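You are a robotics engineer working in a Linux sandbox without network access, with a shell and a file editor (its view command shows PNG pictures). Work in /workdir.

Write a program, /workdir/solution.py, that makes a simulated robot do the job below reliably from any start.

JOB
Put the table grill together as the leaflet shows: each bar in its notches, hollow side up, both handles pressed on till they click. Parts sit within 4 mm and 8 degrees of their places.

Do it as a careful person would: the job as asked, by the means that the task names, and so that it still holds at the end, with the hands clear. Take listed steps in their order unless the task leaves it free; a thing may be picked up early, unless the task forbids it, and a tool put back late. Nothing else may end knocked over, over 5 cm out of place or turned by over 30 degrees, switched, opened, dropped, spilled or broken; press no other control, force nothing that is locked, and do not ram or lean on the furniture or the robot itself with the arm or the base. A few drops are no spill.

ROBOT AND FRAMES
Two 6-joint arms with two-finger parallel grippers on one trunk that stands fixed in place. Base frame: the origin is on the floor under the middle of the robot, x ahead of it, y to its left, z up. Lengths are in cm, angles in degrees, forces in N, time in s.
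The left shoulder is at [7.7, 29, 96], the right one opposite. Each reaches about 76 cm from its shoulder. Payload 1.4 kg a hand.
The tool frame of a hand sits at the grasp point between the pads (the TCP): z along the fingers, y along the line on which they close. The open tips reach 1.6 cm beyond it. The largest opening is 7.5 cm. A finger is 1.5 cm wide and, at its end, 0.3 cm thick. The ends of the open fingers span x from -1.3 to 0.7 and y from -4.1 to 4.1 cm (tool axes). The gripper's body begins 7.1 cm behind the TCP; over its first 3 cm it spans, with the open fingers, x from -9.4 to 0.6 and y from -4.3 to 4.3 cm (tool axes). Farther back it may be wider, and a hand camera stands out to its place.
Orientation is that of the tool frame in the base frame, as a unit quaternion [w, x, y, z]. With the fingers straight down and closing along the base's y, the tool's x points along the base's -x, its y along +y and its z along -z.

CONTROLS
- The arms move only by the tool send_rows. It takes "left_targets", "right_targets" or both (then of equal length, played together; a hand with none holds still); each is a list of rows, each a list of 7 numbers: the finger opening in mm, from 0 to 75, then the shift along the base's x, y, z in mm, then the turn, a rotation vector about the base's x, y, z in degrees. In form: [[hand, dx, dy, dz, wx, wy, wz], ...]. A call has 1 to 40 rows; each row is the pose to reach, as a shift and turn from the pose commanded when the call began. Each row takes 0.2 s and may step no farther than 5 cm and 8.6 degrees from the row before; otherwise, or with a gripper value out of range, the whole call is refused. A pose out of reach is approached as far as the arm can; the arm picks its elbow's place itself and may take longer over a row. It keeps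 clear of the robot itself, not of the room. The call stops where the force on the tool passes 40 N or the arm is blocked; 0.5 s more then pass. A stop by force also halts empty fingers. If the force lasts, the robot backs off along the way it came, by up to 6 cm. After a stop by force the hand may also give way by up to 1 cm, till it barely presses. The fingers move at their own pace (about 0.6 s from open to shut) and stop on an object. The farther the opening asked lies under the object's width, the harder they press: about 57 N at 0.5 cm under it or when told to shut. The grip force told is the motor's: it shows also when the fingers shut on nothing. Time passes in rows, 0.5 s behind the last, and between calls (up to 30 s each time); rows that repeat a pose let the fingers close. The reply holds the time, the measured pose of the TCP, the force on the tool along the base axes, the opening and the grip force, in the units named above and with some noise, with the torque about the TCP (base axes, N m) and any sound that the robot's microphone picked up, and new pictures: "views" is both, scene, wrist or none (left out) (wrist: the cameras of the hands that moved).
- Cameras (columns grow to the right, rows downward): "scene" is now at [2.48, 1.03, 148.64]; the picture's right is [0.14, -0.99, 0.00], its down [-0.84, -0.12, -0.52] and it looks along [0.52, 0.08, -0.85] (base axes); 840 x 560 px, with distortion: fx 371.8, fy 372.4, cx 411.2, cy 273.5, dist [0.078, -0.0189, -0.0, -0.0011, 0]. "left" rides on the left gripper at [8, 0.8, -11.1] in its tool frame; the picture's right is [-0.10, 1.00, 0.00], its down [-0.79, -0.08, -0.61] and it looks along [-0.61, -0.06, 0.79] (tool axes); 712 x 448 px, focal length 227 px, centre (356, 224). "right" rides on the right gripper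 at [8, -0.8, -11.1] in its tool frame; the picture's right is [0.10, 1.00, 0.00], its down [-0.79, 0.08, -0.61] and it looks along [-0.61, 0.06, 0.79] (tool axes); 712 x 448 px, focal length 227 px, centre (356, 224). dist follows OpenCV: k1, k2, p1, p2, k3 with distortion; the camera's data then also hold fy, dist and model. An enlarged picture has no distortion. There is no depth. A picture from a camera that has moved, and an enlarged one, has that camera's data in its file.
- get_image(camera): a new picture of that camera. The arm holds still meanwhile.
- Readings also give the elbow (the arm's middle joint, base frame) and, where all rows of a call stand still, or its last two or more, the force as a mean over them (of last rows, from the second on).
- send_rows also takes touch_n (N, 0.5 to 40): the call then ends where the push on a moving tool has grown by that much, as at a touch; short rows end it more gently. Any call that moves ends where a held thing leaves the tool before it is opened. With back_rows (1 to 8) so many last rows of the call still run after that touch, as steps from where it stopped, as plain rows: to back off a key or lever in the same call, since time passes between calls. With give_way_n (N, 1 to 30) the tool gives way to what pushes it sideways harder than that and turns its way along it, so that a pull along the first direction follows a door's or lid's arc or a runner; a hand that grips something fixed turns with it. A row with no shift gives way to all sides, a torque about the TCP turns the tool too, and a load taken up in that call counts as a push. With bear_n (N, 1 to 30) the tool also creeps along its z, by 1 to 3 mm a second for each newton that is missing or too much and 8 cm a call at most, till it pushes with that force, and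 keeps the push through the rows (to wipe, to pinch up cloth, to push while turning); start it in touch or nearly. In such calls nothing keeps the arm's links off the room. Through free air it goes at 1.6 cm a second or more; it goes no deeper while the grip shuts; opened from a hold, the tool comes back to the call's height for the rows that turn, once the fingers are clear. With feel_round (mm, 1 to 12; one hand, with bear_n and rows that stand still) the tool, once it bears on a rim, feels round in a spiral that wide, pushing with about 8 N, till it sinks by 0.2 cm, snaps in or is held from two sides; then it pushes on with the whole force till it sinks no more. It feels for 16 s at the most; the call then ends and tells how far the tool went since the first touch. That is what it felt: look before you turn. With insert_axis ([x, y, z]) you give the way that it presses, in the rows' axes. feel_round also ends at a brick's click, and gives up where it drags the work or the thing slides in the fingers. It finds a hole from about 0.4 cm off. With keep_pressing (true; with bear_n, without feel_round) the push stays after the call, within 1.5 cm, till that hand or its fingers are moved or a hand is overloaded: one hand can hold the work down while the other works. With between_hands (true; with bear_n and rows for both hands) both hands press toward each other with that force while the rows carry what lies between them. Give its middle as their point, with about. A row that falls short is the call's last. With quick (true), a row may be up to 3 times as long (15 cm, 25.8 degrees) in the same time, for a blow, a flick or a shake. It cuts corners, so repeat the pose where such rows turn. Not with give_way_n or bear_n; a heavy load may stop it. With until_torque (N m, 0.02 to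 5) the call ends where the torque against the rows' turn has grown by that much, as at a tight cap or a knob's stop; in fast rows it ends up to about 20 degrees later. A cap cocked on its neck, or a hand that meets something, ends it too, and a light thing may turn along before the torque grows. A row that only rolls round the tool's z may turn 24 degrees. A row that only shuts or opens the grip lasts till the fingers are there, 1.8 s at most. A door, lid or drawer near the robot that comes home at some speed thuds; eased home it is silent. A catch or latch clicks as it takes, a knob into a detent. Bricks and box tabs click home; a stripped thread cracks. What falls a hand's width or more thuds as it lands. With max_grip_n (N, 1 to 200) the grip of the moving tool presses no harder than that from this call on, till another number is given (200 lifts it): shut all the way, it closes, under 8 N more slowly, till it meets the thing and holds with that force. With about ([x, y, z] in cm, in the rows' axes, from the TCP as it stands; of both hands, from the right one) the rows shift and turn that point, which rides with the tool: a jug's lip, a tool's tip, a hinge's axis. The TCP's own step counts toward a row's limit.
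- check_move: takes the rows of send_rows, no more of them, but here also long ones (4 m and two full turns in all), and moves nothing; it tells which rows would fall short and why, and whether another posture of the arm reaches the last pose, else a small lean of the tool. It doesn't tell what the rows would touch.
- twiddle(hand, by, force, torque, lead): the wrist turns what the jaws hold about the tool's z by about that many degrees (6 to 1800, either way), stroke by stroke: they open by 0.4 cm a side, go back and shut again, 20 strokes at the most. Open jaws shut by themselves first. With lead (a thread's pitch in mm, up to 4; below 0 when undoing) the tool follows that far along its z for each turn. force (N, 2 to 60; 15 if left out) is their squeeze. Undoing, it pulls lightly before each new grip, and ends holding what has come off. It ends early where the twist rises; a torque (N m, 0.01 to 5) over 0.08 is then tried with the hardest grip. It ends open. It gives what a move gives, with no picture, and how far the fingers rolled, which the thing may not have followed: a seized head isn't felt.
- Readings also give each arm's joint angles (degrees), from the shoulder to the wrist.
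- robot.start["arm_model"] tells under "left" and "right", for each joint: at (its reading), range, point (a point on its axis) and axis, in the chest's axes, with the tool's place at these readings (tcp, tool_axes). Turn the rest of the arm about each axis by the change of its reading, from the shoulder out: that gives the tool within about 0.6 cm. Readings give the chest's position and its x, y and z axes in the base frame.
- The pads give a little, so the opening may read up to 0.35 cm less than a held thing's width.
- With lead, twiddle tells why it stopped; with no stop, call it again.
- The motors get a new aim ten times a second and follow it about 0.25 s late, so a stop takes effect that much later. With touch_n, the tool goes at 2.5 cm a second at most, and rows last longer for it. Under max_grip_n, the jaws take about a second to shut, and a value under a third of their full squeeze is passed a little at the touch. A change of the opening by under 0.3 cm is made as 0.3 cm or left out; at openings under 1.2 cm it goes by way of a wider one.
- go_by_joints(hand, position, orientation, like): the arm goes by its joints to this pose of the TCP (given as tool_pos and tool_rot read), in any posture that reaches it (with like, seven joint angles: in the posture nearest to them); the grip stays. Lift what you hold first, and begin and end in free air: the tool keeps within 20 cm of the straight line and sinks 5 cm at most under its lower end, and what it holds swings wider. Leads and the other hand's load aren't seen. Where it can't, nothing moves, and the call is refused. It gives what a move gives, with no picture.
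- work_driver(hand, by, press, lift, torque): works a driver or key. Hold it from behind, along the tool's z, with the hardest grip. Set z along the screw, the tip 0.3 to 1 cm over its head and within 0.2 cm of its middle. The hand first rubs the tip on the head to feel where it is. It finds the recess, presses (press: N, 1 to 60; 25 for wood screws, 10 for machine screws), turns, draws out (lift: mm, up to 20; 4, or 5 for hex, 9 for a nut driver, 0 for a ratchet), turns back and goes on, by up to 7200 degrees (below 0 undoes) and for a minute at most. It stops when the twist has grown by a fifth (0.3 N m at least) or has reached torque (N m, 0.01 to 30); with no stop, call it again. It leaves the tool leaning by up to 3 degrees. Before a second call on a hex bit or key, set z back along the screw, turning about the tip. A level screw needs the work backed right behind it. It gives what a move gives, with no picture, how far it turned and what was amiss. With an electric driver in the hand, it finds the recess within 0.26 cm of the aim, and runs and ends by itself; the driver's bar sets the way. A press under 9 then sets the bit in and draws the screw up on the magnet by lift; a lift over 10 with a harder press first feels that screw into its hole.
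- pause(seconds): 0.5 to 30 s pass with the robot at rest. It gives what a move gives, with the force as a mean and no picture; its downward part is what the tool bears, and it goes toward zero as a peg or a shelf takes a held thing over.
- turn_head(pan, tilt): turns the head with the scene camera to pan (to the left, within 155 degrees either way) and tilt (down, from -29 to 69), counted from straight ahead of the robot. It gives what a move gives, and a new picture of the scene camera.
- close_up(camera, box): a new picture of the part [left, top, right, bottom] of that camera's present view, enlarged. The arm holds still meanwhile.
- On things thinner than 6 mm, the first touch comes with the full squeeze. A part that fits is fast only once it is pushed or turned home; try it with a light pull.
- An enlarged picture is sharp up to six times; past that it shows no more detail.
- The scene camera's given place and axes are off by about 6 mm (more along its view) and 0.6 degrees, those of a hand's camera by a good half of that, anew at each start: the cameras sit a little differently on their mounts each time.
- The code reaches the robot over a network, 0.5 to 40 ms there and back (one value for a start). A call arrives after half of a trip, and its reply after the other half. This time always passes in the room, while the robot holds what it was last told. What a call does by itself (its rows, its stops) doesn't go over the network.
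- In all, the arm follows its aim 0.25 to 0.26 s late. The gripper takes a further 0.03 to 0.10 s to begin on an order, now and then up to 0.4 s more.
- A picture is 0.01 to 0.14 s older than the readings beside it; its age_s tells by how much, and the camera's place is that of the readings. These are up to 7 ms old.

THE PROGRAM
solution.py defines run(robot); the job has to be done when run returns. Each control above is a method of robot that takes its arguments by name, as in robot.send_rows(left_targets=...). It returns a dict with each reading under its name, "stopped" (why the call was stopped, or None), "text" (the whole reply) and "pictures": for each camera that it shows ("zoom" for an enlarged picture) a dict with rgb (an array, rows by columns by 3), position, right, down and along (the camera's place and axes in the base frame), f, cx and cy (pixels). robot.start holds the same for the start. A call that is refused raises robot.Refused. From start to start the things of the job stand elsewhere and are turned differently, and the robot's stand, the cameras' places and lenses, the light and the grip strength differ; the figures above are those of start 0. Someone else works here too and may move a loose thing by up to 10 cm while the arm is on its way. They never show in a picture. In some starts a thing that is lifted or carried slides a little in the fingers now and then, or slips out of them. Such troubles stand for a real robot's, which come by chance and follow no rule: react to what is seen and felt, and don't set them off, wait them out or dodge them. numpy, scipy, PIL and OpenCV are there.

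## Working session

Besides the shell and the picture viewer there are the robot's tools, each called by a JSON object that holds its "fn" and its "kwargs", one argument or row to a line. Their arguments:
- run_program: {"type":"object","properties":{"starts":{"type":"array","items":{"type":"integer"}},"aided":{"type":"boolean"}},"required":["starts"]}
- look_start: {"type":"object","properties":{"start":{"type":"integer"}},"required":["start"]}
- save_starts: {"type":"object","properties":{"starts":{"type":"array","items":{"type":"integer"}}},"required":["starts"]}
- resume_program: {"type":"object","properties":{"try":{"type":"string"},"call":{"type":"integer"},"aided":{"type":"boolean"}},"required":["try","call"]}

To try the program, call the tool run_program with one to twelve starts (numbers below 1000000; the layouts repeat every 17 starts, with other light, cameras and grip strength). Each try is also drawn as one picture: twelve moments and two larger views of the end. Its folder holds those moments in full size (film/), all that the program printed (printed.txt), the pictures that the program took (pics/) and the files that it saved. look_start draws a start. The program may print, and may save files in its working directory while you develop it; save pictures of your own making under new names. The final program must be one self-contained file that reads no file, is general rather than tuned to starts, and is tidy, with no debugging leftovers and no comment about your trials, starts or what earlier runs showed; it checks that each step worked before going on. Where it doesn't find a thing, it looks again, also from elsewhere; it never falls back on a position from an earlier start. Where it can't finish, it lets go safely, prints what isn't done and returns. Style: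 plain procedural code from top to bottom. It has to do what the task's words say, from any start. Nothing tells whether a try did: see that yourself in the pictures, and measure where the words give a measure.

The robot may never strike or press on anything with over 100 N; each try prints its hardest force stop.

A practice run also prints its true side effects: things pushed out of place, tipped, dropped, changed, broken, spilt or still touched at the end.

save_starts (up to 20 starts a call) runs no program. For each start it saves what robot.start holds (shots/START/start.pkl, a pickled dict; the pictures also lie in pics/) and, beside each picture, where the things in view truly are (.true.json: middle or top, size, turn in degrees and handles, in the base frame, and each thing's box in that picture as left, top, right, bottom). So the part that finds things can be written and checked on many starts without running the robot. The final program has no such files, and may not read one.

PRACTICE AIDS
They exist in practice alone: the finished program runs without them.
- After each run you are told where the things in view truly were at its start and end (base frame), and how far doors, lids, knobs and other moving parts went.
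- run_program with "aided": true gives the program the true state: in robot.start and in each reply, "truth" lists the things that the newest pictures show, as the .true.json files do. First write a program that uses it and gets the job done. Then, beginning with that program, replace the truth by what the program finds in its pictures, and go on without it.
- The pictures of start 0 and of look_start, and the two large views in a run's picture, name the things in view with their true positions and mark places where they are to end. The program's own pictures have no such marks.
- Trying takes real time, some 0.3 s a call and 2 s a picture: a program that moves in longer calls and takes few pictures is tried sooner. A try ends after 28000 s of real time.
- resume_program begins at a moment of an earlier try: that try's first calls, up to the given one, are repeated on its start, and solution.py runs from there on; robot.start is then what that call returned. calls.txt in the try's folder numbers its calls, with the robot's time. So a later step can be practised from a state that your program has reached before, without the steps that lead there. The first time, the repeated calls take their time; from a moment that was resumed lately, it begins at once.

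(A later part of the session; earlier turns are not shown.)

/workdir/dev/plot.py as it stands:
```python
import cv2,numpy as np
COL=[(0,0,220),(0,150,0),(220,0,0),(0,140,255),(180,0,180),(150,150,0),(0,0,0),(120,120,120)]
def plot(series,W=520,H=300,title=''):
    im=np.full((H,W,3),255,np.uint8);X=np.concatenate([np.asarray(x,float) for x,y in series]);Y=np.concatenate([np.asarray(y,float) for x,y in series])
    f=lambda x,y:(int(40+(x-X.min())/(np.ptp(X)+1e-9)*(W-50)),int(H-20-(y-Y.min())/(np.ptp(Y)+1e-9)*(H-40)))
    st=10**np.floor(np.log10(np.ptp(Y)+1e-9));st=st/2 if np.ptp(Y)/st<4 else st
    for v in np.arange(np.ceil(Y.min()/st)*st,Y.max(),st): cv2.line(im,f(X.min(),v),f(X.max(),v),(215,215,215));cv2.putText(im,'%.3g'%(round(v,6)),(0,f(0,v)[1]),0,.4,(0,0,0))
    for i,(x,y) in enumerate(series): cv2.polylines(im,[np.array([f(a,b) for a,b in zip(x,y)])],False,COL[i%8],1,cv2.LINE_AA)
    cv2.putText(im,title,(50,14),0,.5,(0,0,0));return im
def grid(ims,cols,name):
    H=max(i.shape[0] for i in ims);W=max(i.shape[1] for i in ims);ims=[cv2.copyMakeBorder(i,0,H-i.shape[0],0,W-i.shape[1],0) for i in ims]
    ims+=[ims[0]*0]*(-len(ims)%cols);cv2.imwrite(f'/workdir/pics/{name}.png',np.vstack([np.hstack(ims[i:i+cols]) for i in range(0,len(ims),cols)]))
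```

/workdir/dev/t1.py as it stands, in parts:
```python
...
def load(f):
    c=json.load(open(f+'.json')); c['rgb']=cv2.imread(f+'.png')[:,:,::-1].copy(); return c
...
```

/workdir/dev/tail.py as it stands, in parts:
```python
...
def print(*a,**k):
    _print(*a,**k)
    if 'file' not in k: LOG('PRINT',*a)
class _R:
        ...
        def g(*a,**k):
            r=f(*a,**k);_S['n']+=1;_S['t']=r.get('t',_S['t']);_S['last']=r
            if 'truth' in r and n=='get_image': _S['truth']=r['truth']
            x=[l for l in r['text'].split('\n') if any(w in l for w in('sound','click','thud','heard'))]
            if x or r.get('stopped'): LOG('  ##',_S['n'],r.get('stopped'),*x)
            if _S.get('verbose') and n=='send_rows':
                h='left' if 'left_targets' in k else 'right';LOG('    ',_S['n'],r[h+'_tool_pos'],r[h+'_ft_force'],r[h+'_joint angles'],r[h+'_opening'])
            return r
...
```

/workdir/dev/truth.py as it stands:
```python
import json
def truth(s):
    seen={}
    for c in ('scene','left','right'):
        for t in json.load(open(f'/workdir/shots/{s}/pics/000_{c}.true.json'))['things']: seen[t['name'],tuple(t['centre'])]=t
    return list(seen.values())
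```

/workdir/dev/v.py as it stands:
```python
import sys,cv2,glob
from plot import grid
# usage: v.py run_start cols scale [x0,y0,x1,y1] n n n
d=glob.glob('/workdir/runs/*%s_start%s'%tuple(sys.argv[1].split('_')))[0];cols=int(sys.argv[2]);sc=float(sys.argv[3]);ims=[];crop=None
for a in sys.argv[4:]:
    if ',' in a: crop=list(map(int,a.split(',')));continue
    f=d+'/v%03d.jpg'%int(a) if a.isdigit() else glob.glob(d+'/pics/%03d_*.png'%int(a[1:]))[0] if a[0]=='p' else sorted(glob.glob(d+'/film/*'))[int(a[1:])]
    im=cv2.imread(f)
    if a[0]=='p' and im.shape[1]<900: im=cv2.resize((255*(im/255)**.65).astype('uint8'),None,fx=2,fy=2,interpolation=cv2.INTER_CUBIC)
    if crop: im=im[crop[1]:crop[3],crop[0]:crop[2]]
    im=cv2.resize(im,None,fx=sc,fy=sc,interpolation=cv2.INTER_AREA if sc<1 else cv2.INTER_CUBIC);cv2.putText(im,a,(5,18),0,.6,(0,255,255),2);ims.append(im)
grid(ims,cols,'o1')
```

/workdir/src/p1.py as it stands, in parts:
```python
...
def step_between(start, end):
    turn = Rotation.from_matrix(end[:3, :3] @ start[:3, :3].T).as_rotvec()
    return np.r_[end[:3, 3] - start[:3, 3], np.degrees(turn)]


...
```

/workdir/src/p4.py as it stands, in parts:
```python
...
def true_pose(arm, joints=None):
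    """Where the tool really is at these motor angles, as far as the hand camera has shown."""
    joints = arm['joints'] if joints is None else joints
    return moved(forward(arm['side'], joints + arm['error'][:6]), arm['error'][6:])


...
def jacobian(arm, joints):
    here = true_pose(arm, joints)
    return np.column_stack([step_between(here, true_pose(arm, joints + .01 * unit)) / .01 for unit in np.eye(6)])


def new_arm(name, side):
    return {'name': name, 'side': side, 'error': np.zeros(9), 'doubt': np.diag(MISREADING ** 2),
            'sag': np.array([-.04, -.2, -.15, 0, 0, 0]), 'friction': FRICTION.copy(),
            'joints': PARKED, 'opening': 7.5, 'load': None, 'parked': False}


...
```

```bash
cd /workdir; cat > dev/lg.sh <<'EOF'
#!/bin/bash
# lg.sh run_start slotregex [pattern]
d=$(ls -d /workdir/runs/*${1%_*}_start${1#*_}); awk -v s="=== slot ($2) " '/=== slot/{on=($0~s)} on' $d/log.txt | cut -c11- | grep -E "${3:-===|PLAN|LOAD|PRINT|##|fingers}" | sed -E 's/ +/ /g; s/\[ /[/g' | cut -c1-150
EOF
chmod +x dev/lg.sh; dev/lg.sh 010_1 3; echo; dev/lg.sh 010_0 3;  echo; dev/lg.sh 010_11 '0|8'
```

```text
=== slot 3 gutter call 94
PLAN gutter 0.3 left (32.7 5.1 76.1 y-93 t30 l0) (47.9 10.3 83.2 y-88 t30 l0) 
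 fingers 0 0.23 57.1
 LOAD 106 est [-24.92 -4.51 3.56] est-true [-0.1 0.02 -0.14] yaw -5/-5 tilt 1/0
 LOAD 108 est [-11.37 0.32 10.65] est-true [-0.12 0.01 -0.15] yaw 0/1 tilt 1/1
 LOAD 112 est [-9.28 0.34 9.48] est-true [0.07 0.3 -0.02] yaw -0/0 tilt 2/1
 LOAD 116 est [-9.26 -0.08 9.19] est-true [0.01 0.29 -0.11] yaw 1/1 tilt 2/1
 LOAD 118 est [-9.44 0.02 9.15] est-true [0.03 0.28 -0.05] yaw 1/1 tilt 2/1
 LOAD 120 est [-9.1 -0.37 8.54] est-true [-0.02 0.3 -0.06] yaw -0/0 tilt 2/1
 LOAD 122 est [-9.43 -0.02 9.01] est-true [0.04 0.33 -0.09] yaw 1/1 tilt 1/1
 LOAD 124 est [-9.1 -0.11 8.64] est-true [0.07 0.35 -0.06] yaw -0/0 tilt 2/1
 LOAD 127 est [-9.4 0.1 9.13] est-true [0.06 0.26 -0.07] yaw 1/1 tilt 1/1
 LOAD 129 est [-9.13 -0.11 8.66] est-true [0.04 0.46 0.06] yaw 0/0 tilt 4/2
PRINT the gutter does not go down into its place
=== slot 3 gutter call 136
PLAN gutter 0.2 left (19.4 59.8 101.5 y63 t16 l3) (47.9 10.3 83.2 y-88 t30 l0) 
 LOAD 140 est [-11.27 0.42 10.72] est-true [-0.01 0.52 -0.08] yaw 1/1 tilt 1/5
 LOAD 147 est [-9.33 -0.33 9.18] est-true [0.05 0.53 -0.02] yaw -0/0 tilt 1/4
 LOAD 149 est [-9.38 -0.06 9.15] est-true [0.09 0.5 -0.05] yaw -0/0 tilt 1/5
 LOAD 151 est [-9.13 -0.1 8.77] est-true [0.05 0.56 -0.13] yaw -0/0 tilt 1/4
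 LOAD 154 est [-9.42 0.11 9.16] est-true [0.05 0.57 -0.04] yaw -0/0 tilt 0/5
 LOAD 156 est [-9.16 -0.25 8.67] est-true [0.02 0.51 -0.03] yaw -0/0 tilt 1/5
 LOAD 160 est [-9.16 0.17 9.08] est-true [0.1 0.53 -0.12] yaw 1/1 tilt 0/4
 LOAD 165 est [-9.36 -0.06 9.44] est-true [0.11 0.5 -0.06] yaw 0/0 tilt 1/5
 LOAD 167 est [-9.21 -0.41 8.7 ] est-true [0.07 0.45 -0. ] yaw -0/0 tilt 2/5
PRINT the gutter does not go down into its place

=== slot 3 gutter call 107
PLAN gutter 0.3 left (32.1 4.2 76.1 y-88 t30 l0) (48.0 4.3 83.2 y-90 t30 l0) 
 fingers 0 0.23 57.2
 ## 121 stopped in row 5 (left hand): the held thing left the tool; the commanded pose is now the measured one
PRINT the left arm stopped: stopped in row 5 (left hand): the held thing left the tool; the commanded pose is now the measured one
=== slot 3 gutter call 128
PLAN gutter 0.2 left (21.0 59.8 100.4 y64 t12 l0) (48.0 4.3 83.2 y-90 t30 l0) 
 LOAD 132 est [-11.39 -0.03 11.07] est-true [14.07 0.16 10.27] yaw 0/0 tilt 1/0
 LOAD 139 est [-9.53 -0.28 9.1 ] est-true [15.93 -0.09 8.3 ] yaw -0/0 tilt 1/0
 LOAD 142 est [-9.38 -0.14 9.16] est-true [16.07 0.06 8.36] yaw -0/0 tilt 0/0
 LOAD 147 est [-9.28 0.08 9.39] est-true [16.18 0.27 8.59] yaw 0/0 tilt 1/0
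 LOAD 149 est [-9.27 0.07 7.64] est-true [16.18 0.27 6.84] yaw -0/0 tilt 1/0
 fingers 1.5 1.5 0.0

=== slot 0 pan call 19
PLAN pan 1.0 left (62.8 34.8 76.1 y2 t42 l0) (61.3 6.4 80.1 y0 t42 l0) 
 fingers 0 4.96 58.2
 LOAD 35 est [1.4 28.39 3.5 ] est-true [0.05 0.09 0. ] yaw 1/1 tilt 1/0
 LOAD 38 est [0.05 -0.5 16.3 ] est-true [0.1 -0. 0.2] yaw -1/-1 tilt 3/3
 LOAD 43 est [-0.19 -0.27 8.04] est-true [0.16 0.03 0.34] yaw -1/-1 tilt 1/1
 LOAD 46 est [-0.39 -0.02 7.32] est-true [-0.24 -0.02 0.12] yaw 1/0 tilt 2/0
 LOAD 50 est [0.5 0.06 8.26] est-true [0.15 0.06 0.16] yaw -3/-2 tilt 2/2
 LOAD 54 est [-0.38 0.16 7.84] est-true [-0.43 -0.14 0.24] yaw 3/2 tilt 1/2
 LOAD 56 est [-0.16 -0.07 5.45] est-true [-0.41 -0.07 0.25] yaw 1/0 tilt 1/2
 LOAD 61 est [0.05 -0.02 8.23] est-true [-0.4 -0.12 0.23] yaw 0/0 tilt 1/1
 LOAD 63 est [0.33 -0.18 5.93] est-true [-0.42 -0.08 0.23] yaw 1/0 tilt 0/1
 LOAD 66 est [0.39 -0.02 7.87] est-true [-0.06 -0.02 0.27] yaw -1/0 tilt 1/1
 LOAD 71 est [0.12 -0.08 7.91] est-true [-0.13 0.02 0.21] yaw -0/0 tilt 1/1
 LOAD 73 est [-0.08 0.02 7.87] est-true [-0.13 -0.08 0.27] yaw -0/0 tilt 0/1
 LOAD 75 est [0.1 -0.03 5.79] est-true [-0.15 -0.03 0.19] yaw -0/0 tilt 0/1
PRINT the pan does not go down into its place
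=== slot 0 pan call 82
PLAN pan 0.7 left (18.7 61.2 101.1 y65 t18 l2) (61.3 6.3 80.1 y0 t42 l0) 
 LOAD 85 est [-0.28 0.12 14.65] est-true [0.07 0.02 0.45] yaw 1/1 tilt 1/1
 LOAD 91 est [-0.71 -0.12 7.7 ] est-true [-0.56 -0.02 0.2 ] yaw 0/0 tilt 1/1
 LOAD 96 est [0.01 -0.11 7.96] est-true [-0.64 -0.01 0.26] yaw -1/-1 tilt 2/1
 LOAD 100 est [-0.14 0.11 7.93] est-true [-0.59 -0.09 0.23] yaw -0/0 tilt 2/1
 LOAD 105 est [0.83 0.04 8.23] est-true [0.18 0.04 0.23] yaw -1/0 tilt 0/1
 LOAD 107 est [0.32 -0.15 5.15] est-true [0.07 0.05 0.15] yaw 0/0 tilt 0/0
 fingers 7 6.96 0.0
=== slot 8 bar call 252
PLAN bar 2.6 right (45.3 -20.8 76.5 y6 t30 l0) (40.1 -0.4 76.5 y100 t30 l0) stopover
 fingers 0 1.9 57.7
 LOAD 271 est [-16.68 -27.09 3.47] est-true [-0.03 0.01 -0.03] yaw 6/6 tilt 1/0
 LOAD 274 est [-21.86 -6.58 4.81] est-true [-0.11 -0.08 0.01] yaw 9/9 tilt 1/1
 LOAD 281 est [-21.98 -6.15 2.37] est-true [-0.03 -0.05 -0.03] yaw 10/10 tilt 1/1
 LOAD 286 est [-21.96 -6.2 2.58] est-true [0.09 -0. -0.02] yaw 11/11 tilt 0/1
 LOAD 288 est [-22.15 -6.28 1.12] est-true [-0. -0.08 0.02] yaw 11/10 tilt 1/2
 fingers 2.6 2.62 0.7
=== slot 8 bar call 297
PLAN bar 1.0 left (42.9 -13.7 76.4 y1 t44 l0) (59.8 11.7 85.5 y0 t44 l0) 
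 fingers 0 1.9 57.8
 LOAD 317 est [-17.59 -19.29 2.87] est-true [-0.04 0.11 -0.03] yaw 1/1 tilt 2/2
 LOAD 320 est [-0.13 5.56 15.66] est-true [0.02 0.06 0.26] yaw 0/0 tilt 1/1
 LOAD 327 est [-0.18 5.34 11.51] est-true [-0.23 0.04 0.01] yaw -0/0 tilt 0/0
 LOAD 329 est [0.09 5.33 11.91] est-true [-0.06 0.03 -0.09] yaw -0/0 tilt 1/1
 LOAD 331 est [0.52 5.18 11.44] est-true [-0.13 0.08 0.04] yaw 0/0 tilt 2/2
 LOAD 334 est [0.13 5.43 11.93] est-true [-0.02 0.03 0.13] yaw 0/0 tilt 1/0
 LOAD 336 est [-0.09 5.4 12.05] est-true [-0.14 0.1 -0.05] yaw 0/0 tilt 0/1
 LOAD 338 est [0.51 5.12 11.38] est-true [-0.14 0.02 0.08] yaw 0/0 tilt 2/2
 LOAD 342 est [0.13 5.37 12.04] est-true [-0.12 0.07 0.04] yaw -0/0 tilt 1/1
 LOAD 346 est [-0.08 5.39 11.92] est-true [-0.13 -0.01 0.02] yaw -0/0 tilt 1/1
 LOAD 348 est [0.48 5.26 11.36] est-true [-0.17 0.06 0.06] yaw 0/0 tilt 2/2
PRINT the bar does not go down into its place
```

```bash
cd /workdir/dev; cat > a5.py <<'EOF'
exec(open('/workdir/dev/t1.py').read().split("if __name__")[0])
for f in('p4',):exec(open(f'/workdir/src/{f}.py').read())
np.set_printoptions(precision=2,suppress=True,linewidth=200)
KP=np.array([80,80,80,10,10,10.])
def rows(pats):
    R=[]
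    for pat in pats:
      for f in sorted(glob.glob(f'/workdir/runs/{pat}/D.pkl')):
        for d in pickle.load(open(f,'rb')):
            if d['t']!='drv' or not d['free']: continue
            arm=new_arm(d['arm'],1 if d['arm']=='left' else -1);path=np.vstack([d['q0'],d['path']]);h=np.zeros(6)
            for i in range(len(path)):
                ch=path[min(i+2,len(path)-1)]-path[i];h=np.where(abs(ch)>.01,np.sign(ch),h)
            # last monotone run
            run=np.zeros(6)
            for j in range(6):
                k=len(path)-1
                while k>0 and (path[k,j]-path[k-1,j])*h[j]>=-1e-3: k-=1
                run[j]=abs(path[-1,j]-path[k,j])
            R.append(dict(d,f=f,h=h,run=run,lag=d['c']-d['q'],dq=d['q']-d['q0'],want=path[-1]-d['q0'],give=np.degrees(jacobian(arm,d['q'])[2]*np.degrees(-.01)/KP),nrows=len(d['path'])))
    return R
if __name__=='__main__':
    R=rows(sys.argv[1:]);print(len(R));ims=[]
    for j in range(6):
        im=np.full((400,520,3),255,np.uint8);S=[r for r in R if r['h'][j] and r['load'] in(None,'bar','cup','gutter')]
        for r in S:
            x=np.log10(max(r['run'][j],.03));y=r['lag'][j]
            cv2.circle(im,(int(170+x*100),int(200-y*60)),2,(0,0,255) if r['h'][j]>0 else (255,0,0),-1)
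        for y in range(-3,4): cv2.line(im,(0,200-y*60),(520,200-y*60),(200,200,200))
        for x in range(-1,3): cv2.line(im,(170+x*100,0),(170+x*100,400),(200,200,200))
        ims.append(im)
    for j in range(6):
        im=np.full((400,520,3),255,np.uint8);S=[r for r in R if r['h'][j] and r['load'] is None and r['run'][j]>.5];g=np.array([abs(r['give'][j]) for r in S]) if j in(1,2,3) else np.array([r['q'][j] for r in S]);g=(g-g.min())/np.ptp(g)
        for r,x in zip(S,g): cv2.circle(im,(int(10+x*500),int(200-r['lag'][j]*60)),2,(0,0,255) if r['h'][j]>0 else (255,0,0),-1)
        for y in range(-3,4): cv2.line(im,(0,200-y*60),(520,200-y*60),(200,200,200))
        ims.append(im)
    grid([cv2.resize(i,None,fx=.75,fy=.7,interpolation=cv2.INTER_AREA) for i in ims],3,'o1')
EOF
python a5.py '010_*'
```

```text
673
```

View /workdir/pics/o1.png

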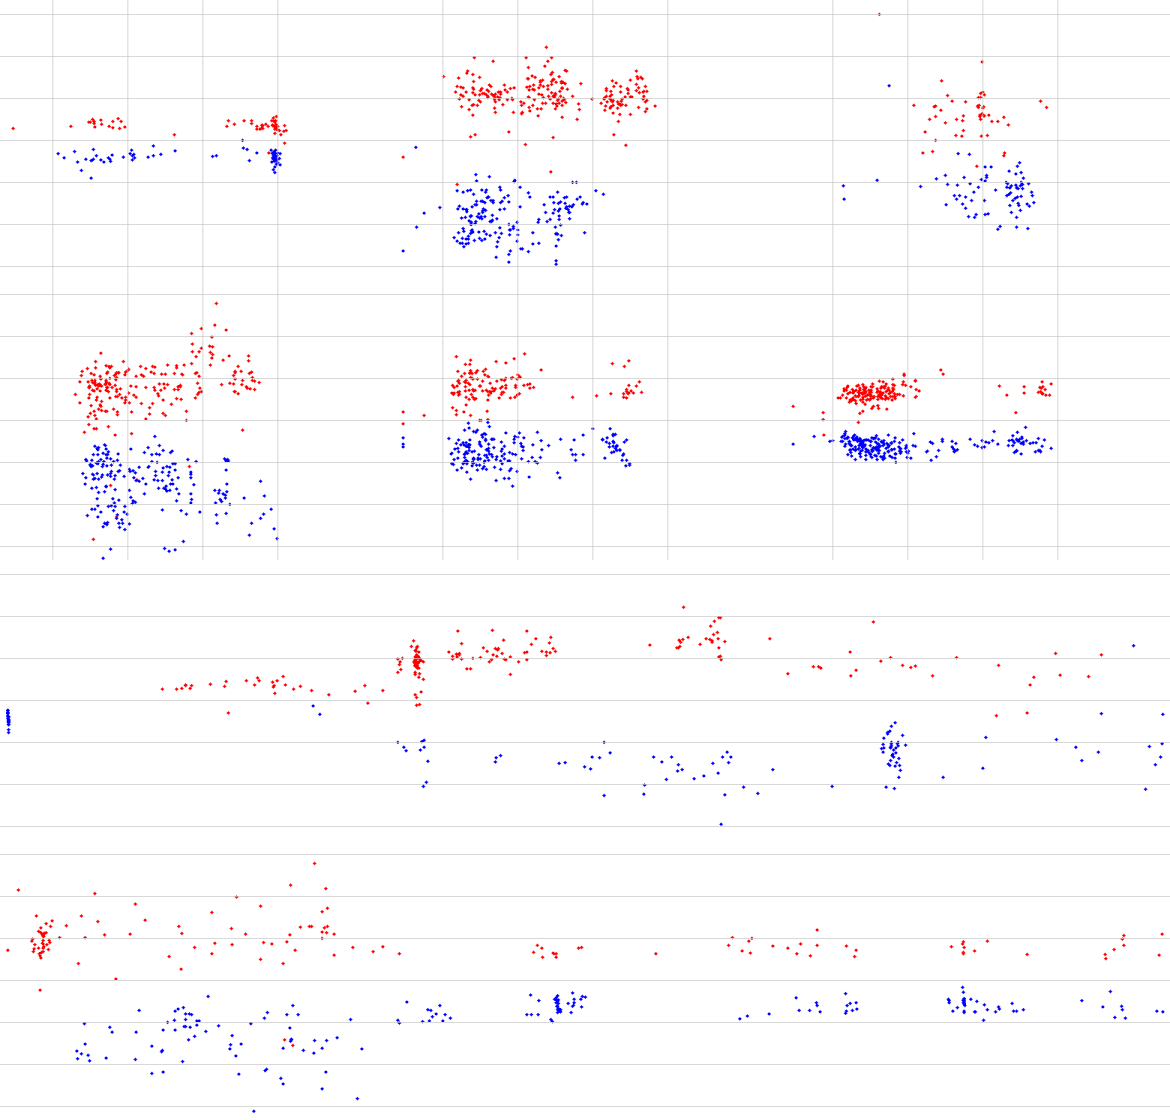

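```bash
cd /workdir/dev; cat > a6.py <<'EOF'
exec(open('a5.py').read().split("if __name__ ==")[0].split("if __name__=='__main__':\n    R=")[0])
R=rows(sys.argv[1:]);LO=['pan','cup','gutter','bar']
def robust(X,y):
    w=np.ones(len(y))
    for _ in range(20):
        b=np.linalg.lstsq(X*w[:,None],y*w,rcond=None)[0];e=y-X@b;s=1.48*np.median(abs(e));w=1/np.sqrt(1+(e/2/s)**2)
    return b,s,e
for j in range(6):
    S=[r for r in R if r['h'][j] and abs(r['dq'][j])>.1];y=np.array([r['lag'][j] for r in S]);h=np.array([r['h'][j] for r in S]);g=np.array([r['give'][j] for r in S]);run=np.array([r['run'][j] for r in S])
    L=np.array([[r['load']==k for k in LO] for r in S])*g[:,None];keys=sorted({(r['f'],r['arm']) for r in S});K=np.array([[(r['f'],r['arm'])==k for k in keys] for r in S])*1.
    big=np.array([r['nrows']>9 for r in S])*1.
    X=np.column_stack([h,h*0+1,g,h*abs(g),h*np.log(run+.1),h*big,L]);b,s,e=robust(X,y);print('J%d'%(j+1),len(S),'h,1,g,hg,hlog,hbig',b[:6],'loads',b[6:],'sd %.2f'%s,'g %.2f..%.2f'%(g.min(),g.max()))
    b,s,e=robust(np.column_stack([X[:,2:],K,K*h[:,None]]),y);print('     per arm off',b[8:8+len(keys)],'fric',b[8+len(keys):],'sd %.2f'%s)
    I=[r for r in R if not r['h'][j] and abs(r['want']).max()>1];print('     idle drift',len(I),np.percentile([r['dq'][j] for r in I],[2,10,50,90,98]))
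EOF
python a6.py '010_*'; cd ..; dev/lg.sh 010_11 8 'glide|LOAD|===' | tail -32
```

```text
J1 142 h,1,g,hg,hlog,hbig [ 3.84e-01 -2.00e-02 -6.13e+10  7.64e+10  3.58e-03 -5.23e-02] loads [ 7.63e-06  0.00e+00 -1.06e+10 -1.53e+10] sd 0.10 g -0.00..0.00
     per arm off [-0.01 -0.14 -0.02  0.04 -0.01 -0.02 -0.04 -0.04] fric [0.38 0.52 0.43 0.47 0.32 0.46 0.37 0.48] sd 0.07
     idle drift 185 [-0.17 -0.08 -0.01  0.06  0.11]
J2 447 h,1,g,hg,hlog,hbig [ 0.28 -0.24  0.26  3.54 -0.01  0.07] loads [-2.52 -0.46 -0.84 -1.43] sd 0.22 g 0.20..0.44
     per arm off [-0.21 -0.4  -0.3  -0.15 -0.23 -0.21 -0.27 -0.2 ] fric [0.33 0.37 0.34 0.28 0.38 0.33 0.28 0.21] sd 0.23
     idle drift 23 [-0.24 -0.11  0.05  0.23  0.26]
J3 147 h,1,g,hg,hlog,hbig [ 0.8  -0.43  1.09  0.53  0.1  -0.25] loads [-2.06 -0.88 -0.31 -0.96] sd 0.43 g 0.15..0.28
     per arm off [-0.34  1.05 -0.3  -0.59 -0.48 -0.44 -0.4  -0.72] fric [0.61 1.68 0.68 0.71 0.79 0.65 0.51 0.67] sd 0.34
     idle drift 171 [-0.36 -0.18  0.01  0.31  0.68]
J4 470 h,1,g,hg,hlog,hbig [ 0.87 -0.1  -0.03  0.42  0.18 -0.26] loads [-2.22 -0.35 -0.53 -1.3 ] sd 0.36 g -0.05..0.85
     per arm off [ 0.06 -0.47 -0.14 -0.07 -0.05 -0.   -0.02  0.06] fric [0.73 1.02 0.91 0.96 0.93 0.84 0.86 0.69] sd 0.32
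     idle drift 28 [-0.91 -0.61 -0.15  0.5   0.67]
J5 308 h,1,g,hg,hlog,hbig [ 0.71 -0.03 -0.14  0.66  0.07 -0.31] loads [-3.05 -1.13 -0.39 -2.08] sd 0.16 g -0.39..0.31
     per arm off [-0.   -0.08 -0.07  0.1  -0.02  0.01 -0.07 -0.11] fric [0.73 0.63 0.64 0.69 0.7  0.73 0.75 0.81] sd 0.13
     idle drift 122 [-0.39 -0.12  0.    0.19  0.3 ]
J6 419 h,1,g,hg,hlog,hbig [ 0.67  0.01  1.92  0.59  0.08 -0.32] loads [-4.48 -2.08 -1.56 -0.39] sd 0.15 g -0.03..0.01
     per arm off [ 0.03 -0.15  0.01  0.1  -0.01  0.04 -0.    0.03] fric [0.72 0.61 0.65 0.71 0.69 0.64 0.67 0.6 ] sd 0.14
     idle drift 76 [-0.35 -0.19 -0.    0.21  0.35]
 glide [0.07 -0.22 0.72 -1.59 0.07 -0.47] -> [0.42 -0.49 0.9 -2.31 -0.94 -0.24] dq [0.01 -0.01 -0.02 1.19 -0.5 0. ]
 glide [0.42 -0.49 0.9 -2.31 -0.94 -0.24] -> [0.36 -0.42 0.61 -2.06 -0.71 -0.34] dq [0.01 -0.26 -0.05 0.04 0.1 0.09]
 LOAD 317 est [-17.59 -19.29 2.87] est-true [-0.04 0.11 -0.03] yaw 1/1 tilt 2/2
 LOAD 320 est [-0.13 5.56 15.66] est-true [0.02 0.06 0.26] yaw 0/0 tilt 1/1
 glide [0.13 -0.16 -2.33 0.54 -0.03 -0.45] -> [0.12 -0.08 0.05 -0.23 -1.41 0.08] dq [0.05 2.35 0.65 -1.57 -0.19 -0.5 ]
 glide [0.12 -0.08 0.05 -0.23 -1.41 0.08] -> [0.01 0.05 0.03 0.19 -1.13 0.08] dq [0.01 0.05 0.03 -0.44 -0.2 0.2 ]
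 glide [0.01 0.05 -1.27 0.19 -1.13 0.08] -> [0.23 -0.09 0.26 0.1 -1.16 0.12] dq [-0.03 0.25 3.1 -3.32 0. -0.1 ]
 glide [0.23 -0.09 0.26 0.1 -1.16 0.12] -> [0.22 -0.07 0.47 0.02 -0.88 0.37] dq [0.03 -0.03 0.7 -0.99 -0.01 -0.3 ]
 glide [0.22 -0.07 0.47 0.02 -0.88 0.37] -> [0.03 -0.03 0.2 0.34 -0.31 0.38] dq [-0.07 -0.19 0.03 -0.48 -0.11 0. ]
 glide [0.03 -0.03 0.2 0.34 -0.31 0.38] -> [-0.05 0.04 0.14 0.43 -0.05 0.41] dq [0.04 -0. 0.01 -0.29 0.02 -0.01]
 LOAD 327 est [-0.18 5.34 11.51] est-true [-0.23 0.04 0.01] yaw -0/0 tilt 0/0
 glide [0.17 0.05 0.51 -0.08 -0.26 0.42] -> [0.02 0.01 0.06 0.23 0.51 -0.03] dq [-0.03 -0.52 0.28 -0.51 0.28 0.3 ]
 LOAD 329 est [0.09 5.33 11.91] est-true [-0.06 0.03 -0.09] yaw -0/0 tilt 1/1
 glide [-0.07 0.06 -1.91 0.34 0.52 0.14] -> [-0.53 0.23 -1.1 0.54 1.16 0.08] dq [0. 1.28 -0.01 -1.94 0.09 0. ]
 LOAD 331 est [0.52 5.18 11.44] est-true [-0.13 0.08 0.04] yaw 0/0 tilt 2/2
 glide [-0.48 0.22 0.64 0.4 1.47 -0.28] -> [-0.15 0.04 0.07 -0.01 1.03 -0.09] dq [-0.01 -0.92 0.03 1.37 0.02 -0.31]
 glide [-0.15 0.04 0.07 -0.01 1.03 -0.09] -> [0.01 -0.02 0.01 -0.14 0.68 -0.2 ] dq [0.02 -0.17 -0.05 0.61 0.08 0.11]
 LOAD 334 est [0.13 5.43 11.93] est-true [-0.02 0.03 0.13] yaw 0/0 tilt 1/0
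 glide [-0.1 -0.02 0.13 0.03 0.9 -0.11] -> [0.01 -0. -0.17 0.4 0.76 -0.04] dq [-0.06 -0.46 0.04 0.46 -0.37 0.19]
 LOAD 336 est [-0.09 5.4 12.05] est-true [-0.14 0.1 -0.05] yaw 0/0 tilt 0/1
 glide [0.1 0. -2.06 0.15 0.44 -0.11] -> [-0.48 0.3 -1.04 0.46 1.28 0.02] dq [0.05 1.61 0.03 -2.56 -0.02 -0.09]
 LOAD 338 est [0.51 5.12 11.38] est-true [-0.14 0.02 0.08] yaw 0/0 tilt 2/2
 glide [-0.46 0.27 0.69 0.53 1.45 -0.17] -> [-0.1 0.06 0.13 -0.06 0.9 0.17] dq [-0.02 -0.95 0.03 1.51 0. -0.5 ]
 glide [-0.1 0.06 0.13 -0.06 0.9 0.17] -> [-0.08 0.05 -0.19 -0.07 1.05 0.25] dq [0.01 -0.37 -0.01 0.22 0. -0.1 ]
 glide [-0.08 0.05 -0.19 -0.07 1.05 0.25] -> [-0.03 -0. -0.04 -0.16 0.86 0.22] dq [-0.02 0.1 0.06 0.06 0.01 -0.01]
 LOAD 342 est [0.13 5.37 12.04] est-true [-0.12 0.07 0.04] yaw -0/0 tilt 1/1
 glide [-0.1 0.01 0.02 0.1 0.95 0.41] -> [0.05 -0.04 0.19 0.12 0.48 0.19] dq [-0.01 0.07 -0.02 0.46 -0.01 0.3 ]
 glide [0.05 -0.04 0.19 0.12 0.48 0.19] -> [0.15 -0.02 0.1 0.21 0.34 0.09] dq [0.04 -0.17 0.02 0.31 -0.01 0.2 ]
 glide [0.15 -0.02 0.1 0.21 0.34 0.09] -> [-0.02 0.01 -0.04 0.34 0.81 0.13] dq [-0.03 -0.04 0. -0.47 0. -0.1 ]
 LOAD 346 est [-0.08 5.39 11.92] est-true [-0.13 -0.01 0.02] yaw -0/0 tilt 1/1
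 glide [0.1 0. -1.92 0.05 0.57 0.21] -> [-0.42 0.1 -1.09 0.12 1.36 -0.14] dq [0. 1.35 -0. -2.08 0.4 0.1 ]
 LOAD 348 est [0.48 5.26 11.36] est-true [-0.17 0.06 0.06] yaw 0/0 tilt 2/2
```

```bash
cd /workdir/dev; cat > a7.py <<'EOF'
exec(open('a5.py').read().split("if __name__ ==")[0].split("if __name__=='__main__':\n    R=")[0])
def data(width):
  X=[];Y=[];I=[]
  for pat in sys.argv[1:]:
    for f in sorted(glob.glob(f'/workdir/runs/{pat}/D.pkl')):
      st={};prev={}
      for d in pickle.load(open(f,'rb')):
        a=d['arm'];arm=new_arm(a,1 if a=='left' else -1)
        if d['t']=='drv':
            s=st.get(a,np.zeros(6));path=np.vstack([d['q0'],d['path'][:-3],d['q']]) if len(d['path'])>9 else np.vstack([d['q0'],d['q']])
            for k in np.diff(path,axis=0): s=np.clip(s+k/width*2,-1,1)
            st[a]=s
            if not d['free']: prev.pop(a,None)
        else:
            if a in prev and abs(d['q']-prev[a][0]['q']).max()<5:
                p,s0=prev[a];r=step_between(p['pose'],d['pose'])-step_between(true_pose(arm,p['q']),true_pose(arm,d['q']))
                J=jacobian(arm,d['q']);X.append(-J*(st[a]-s0)/2);Y.append(r);I.append((f,a))
            prev[a]=(d,st[a].copy())
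  return np.array(X),np.array(Y),I
for width in(.2,.4,.8):
  X,Y,I=data(width);W=np.array([1/.05]*3+[1/.15]*3);A=(X*W[:,None]).reshape(-1,6);y=(Y*W).ravel();w=np.ones(len(y))
  for _ in range(20):
    b=np.linalg.lstsq(A*w[:,None],y*w,rcond=None)[0];e=y-A@b;w=1/np.sqrt(1+(e/2)**2)
  print(width,len(Y),'backlash',b,'rms before',np.sqrt((Y**2).mean(0)),'after',np.sqrt(((Y-X@b)**2).mean(0)),'med',1.48*np.median(abs(Y-X@b),0))
EOF
python a7.py '010_*'; python a7.py 010_start0;python a7.py 010_start11
```

```text
0.2 110 backlash [0.35 0.2  0.05 0.1  0.09 0.09] rms before [0.09 0.11 0.13 0.16 0.18 0.2 ] after [0.08 0.06 0.07 0.16 0.15 0.13] med [0.03 0.04 0.05 0.09 0.1  0.08]
0.4 110 backlash [0.37 0.18 0.12 0.11 0.08 0.09] rms before [0.09 0.11 0.13 0.16 0.18 0.2 ] after [0.08 0.05 0.09 0.16 0.16 0.12] med [0.05 0.03 0.06 0.09 0.13 0.09]
0.8 110 backlash [0.42 0.18 0.1  0.09 0.05 0.11] rms before [0.09 0.11 0.13 0.16 0.18 0.2 ] after [0.09 0.06 0.1  0.16 0.17 0.13] med [0.07 0.05 0.06 0.11 0.11 0.1 ]
0.2 21 backlash [0.3  0.21 0.07 0.03 0.12 0.08] rms before [0.09 0.08 0.13 0.12 0.15 0.18] after [0.04 0.06 0.04 0.1  0.1  0.13] med [0.03 0.05 0.04 0.06 0.12 0.14]
0.4 21 backlash [0.43 0.18 0.16 0.03 0.09 0.03] rms before [0.09 0.08 0.13 0.12 0.15 0.18] after [0.04 0.04 0.07 0.11 0.11 0.12] med [0.04 0.03 0.06 0.09 0.14 0.1 ]
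0.8 21 backlash [0.51 0.19 0.26 0.   0.05 0.  ] rms before [0.09 0.08 0.13 0.12 0.15 0.18] after [0.06 0.05 0.07 0.11 0.11 0.12] med [0.07 0.05 0.06 0.1  0.12 0.1 ]
0.2 37 backlash [ 0.36  0.22 -0.03  0.21  0.1   0.1 ] rms before [0.11 0.1  0.14 0.16 0.22 0.18] after [0.1  0.06 0.07 0.17 0.19 0.1 ] med [0.07 0.04 0.06 0.18 0.13 0.09]
0.4 37 backlash [0.35 0.18 0.07 0.23 0.07 0.13] rms before [0.11 0.1  0.14 0.16 0.22 0.18] after [0.1  0.06 0.1  0.16 0.2  0.11] med [0.08 0.03 0.08 0.17 0.17 0.09]
0.8 37 backlash [0.37 0.16 0.06 0.17 0.01 0.12] rms before [0.11 0.1  0.14 0.16 0.22 0.18] after [0.1  0.07 0.11 0.16 0.21 0.13] med [0.12 0.05 0.08 0.21 0.19 0.12]
```

```bash
cd /workdir/dev; python v.py 010_11 2 .55 38 43 91 105; ./lg.sh 010_11 0 'v0(38|43|54|91|96) |v10[05]'
```

```text
 v038 fit grill 1 0.65 857 [-0.19 0.04 -0.01 -0.42 0.36 0.24]
 v038 fit pan 1 0.78 863 [0. 0. -0. -0. -0. 0.]
 v038 fit pan 1 0.78 865 [0.02 0.01 -0.01 -0.01 0.02 0.03]
 v043 fit grill 1 0.74 1487 [0.12 0.25 -0.09 0.07 0.35 0.14]
 v043 fit pan 1 0.76 349 [0. 0. 0. 0. -0. -0.]
 v043 fit pan 1 0.78 341 [0.03 -0. 0.03 -0.33 -0.79 -0.95]
 v054 fit grill 1 0.73 1347 [-0.12 -0.26 0.04 0.06 -0.11 -0.4 ]
 v054 fit pan 1 0.75 299 [-0. -0. -0. -0. -0. 0.]
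 v054 fit pan 1 0.80 293 [-0.57 -0.12 0.05 0.43 -0.6 1.87]
 v091 fit grill 1 0.73 1475 [0.04 -0.02 0.3 0.07 0.17 0.15]
 v091 fit pan 1 0.75 288 [0. 0. 0. 0. -0. -0.]
 v091 fit pan 1 0.80 300 [-0.68 -0.09 0.09 0.09 -1.68 0.13]
 v096 fit grill 1 0.72 1150 [-0.03 0. 0.01 -0.07 0.03 0.05]
 v096 fit pan 1 0.76 369 [0. -0. 0. 0. 0. -0.]
 v096 fit pan 1 0.76 432 [0.55 0.06 0.02 -0.31 1.35 -0.48]
 v100 fit grill 1 0.72 1214 [0.05 -0.03 -0.04 -0.1 -0.09 0.05]
 v100 fit pan 1 0.78 343 [0. -0. 0. -0. 0. 0.]
 v100 fit pan 1 0.76 385 [0.43 0.08 0.01 -0.21 0.93 -0.02]
 v105 fit grill 1 0.71 1070 [-0.07 0.03 -0.14 0.19 0.46 -0.13]
 v105 fit pan 1 0.63 526 [0. 0. 0. 0. 0. -0.]
 v105 fit pan 1 0.76 537 [0.68 0.09 -0.03 -0.07 1.24 -0.39]
```

View /workdir/pics/o1.png

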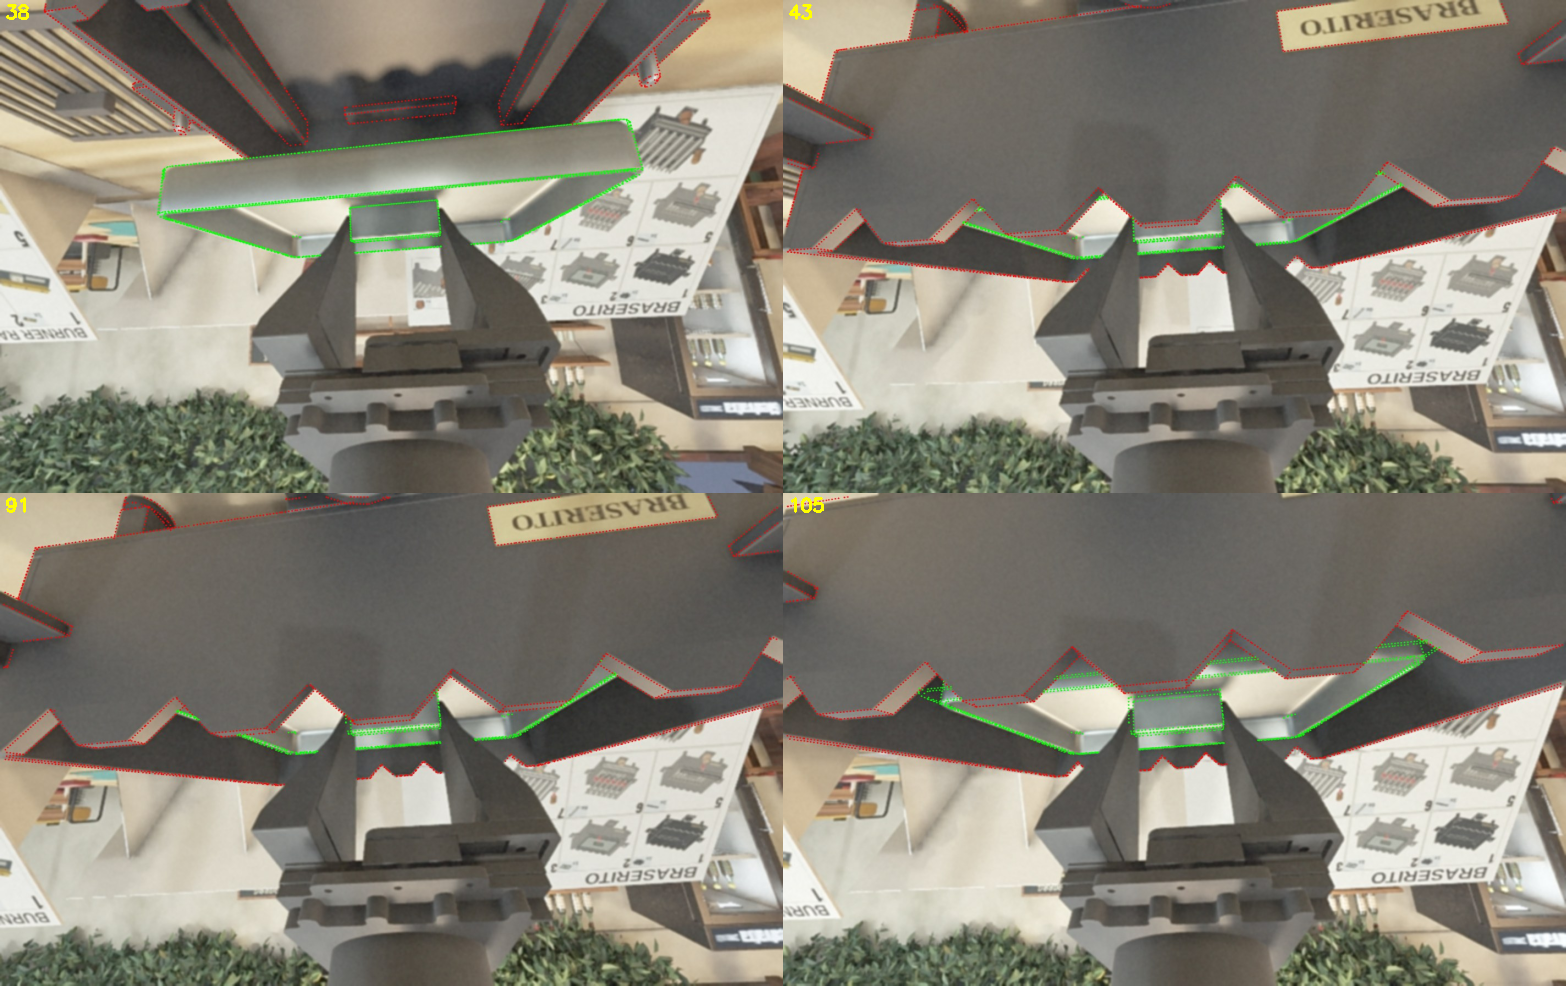

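```bash
cd /workdir/dev; ls ../runs/010_start1/v1[0-4]*.jpg | xargs -n1 basename | tr '\n' ' '; python v.py 010_1 2 .55 106 108 112 151; ./lg.sh 010_1 3 'v1(06|08|12|51) '; ./lg.sh 010_9 3 | head -24
```

```text
v102.jpg v106.jpg v108.jpg v112.jpg v116.jpg v118.jpg v120.jpg v122.jpg v124.jpg v127.jpg v129.jpg v136.jpg v140.jpg v147.jpg v149.jpg  v106 fit grill 12 0.80 1949 [0.05 -0.01 0.06 -0.02 -0.11 -0.04]
 v106 fit gutter 1 0.71 320 [-0. 0. -0. 0. -0. 0.]
 v106 fit gutter 1 0.79 328 [-0.12 0.16 0.06 0.1 1.22 -0.45]
 v108 fit grill 3 0.76 1171 [-0.03 -0.03 -0.01 -0. -0.03 -0.13]
 v108 fit gutter 1 0.75 328 [0. 0. 0. 0. 0. -0.]
 v108 fit gutter 1 0.79 326 [0.11 0.25 0.24 0.91 -1.57 0.06]
 v112 fit grill 3 0.73 1297 [0.02 0.01 -0.03 -0.04 -0.02 -0.1 ]
 v112 fit gutter 1 0.72 328 [0. 0. 0. 0. 0. -0.]
 v112 fit gutter 1 0.79 325 [0.1 0.3 0.08 -0.15 -2.81 0.09]
 v151 fit grill 3 0.71 1345 [0.01 0. -0.01 0.08 -0.02 0.05]
 v151 fit gutter 1 0.77 330 [-0. -0. 0. 0. -0. 0.]
 v151 fit gutter 1 0.79 320 [0. 0.03 0.1 -1.1 -0.52 0.1 ]
=== slot 3 gutter call 107
PLAN gutter 0.3 left (30.6 -0.5 76.0 y-89 t30 l0) (47.6 3.9 83.2 y-90 t30 l0) 
 fingers 0 0.22 58.0
 LOAD 123 est [-23.82 -2.17 3.61] est-true [0.13 -2.87 -0.19] yaw 2/2 tilt 1/1
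 LOAD 125 est [-11.71 0.24 10.65] est-true [-0.06 -2.86 -0.25] yaw 0/0 tilt 2/2
 LOAD 130 est [-9.27 -0.01 9.17] est-true [0.08 -2.81 -0.23] yaw -0/0 tilt 1/1
 LOAD 132 est [-9.09 -0.04 8.65] est-true [0.06 -2.84 -0.15] yaw 0/0 tilt 1/1
 LOAD 136 est [-9.29 0.05 9.23] est-true [0.06 -2.75 -0.17] yaw -0/0 tilt 6/1
 LOAD 141 est [-9.49 0.04 9.01] est-true [0.16 -2.76 -0.19] yaw 1/1 tilt 1/8
 LOAD 143 est [-9.42 0.03 8.99] est-true [0.13 -2.77 -0.21] yaw 0/0 tilt 0/7
 LOAD 145 est [-9.15 0.14 8.97] est-true [0.2 -2.66 -0.03] yaw 1/0 tilt 1/7
 LOAD 150 est [-9.18 0.19 9.03] est-true [0.07 -2.61 -0.07] yaw -0/0 tilt 1/6
 LOAD 155 est [-9.4 0.01 9.24] est-true [0.15 -2.69 -0.06] yaw -0/0 tilt 1/7
 LOAD 157 est [-9.37 -0.01 8.73] est-true [0.08 -2.61 -0.07] yaw 0/0 tilt 4/7
PRINT the gutter does not go down into its place
=== slot 3 gutter call 164
PLAN gutter 0.2 left (21.0 59.0 101.4 y65 t13 l2) (47.6 3.9 83.2 y-90 t30 l0) 
 LOAD 168 est [-11.58 0.32 10.71] est-true [-0.03 -2.48 -0.19] yaw -1/-1 tilt 4/5
 LOAD 175 est [-9.27 -0.37 8.98] est-true [0.08 -2.57 -0.12] yaw -0/0 tilt 0/8
 LOAD 180 est [-9.2 -0.04 9.31] est-true [0.15 -2.54 -0.19] yaw 0/0 tilt 1/8
 LOAD 182 est [-9.41 0.07 9.14] est-true [0.14 -2.63 -0.16] yaw -0/0 tilt 1/8
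 LOAD 184 est [-9.39 0.06 8.64] est-true [0.16 -2.64 -0.16] yaw 1/0 tilt 2/8
 LOAD 187 est [-9.38 0.34 9. ] est-true [0.07 -2.46 -0.1 ] yaw -1/-1 tilt 3/8
 LOAD 191 est [-9.34 0.13 9.25] est-true [0.11 -2.47 -0.05] yaw -0/0 tilt 1/5
```

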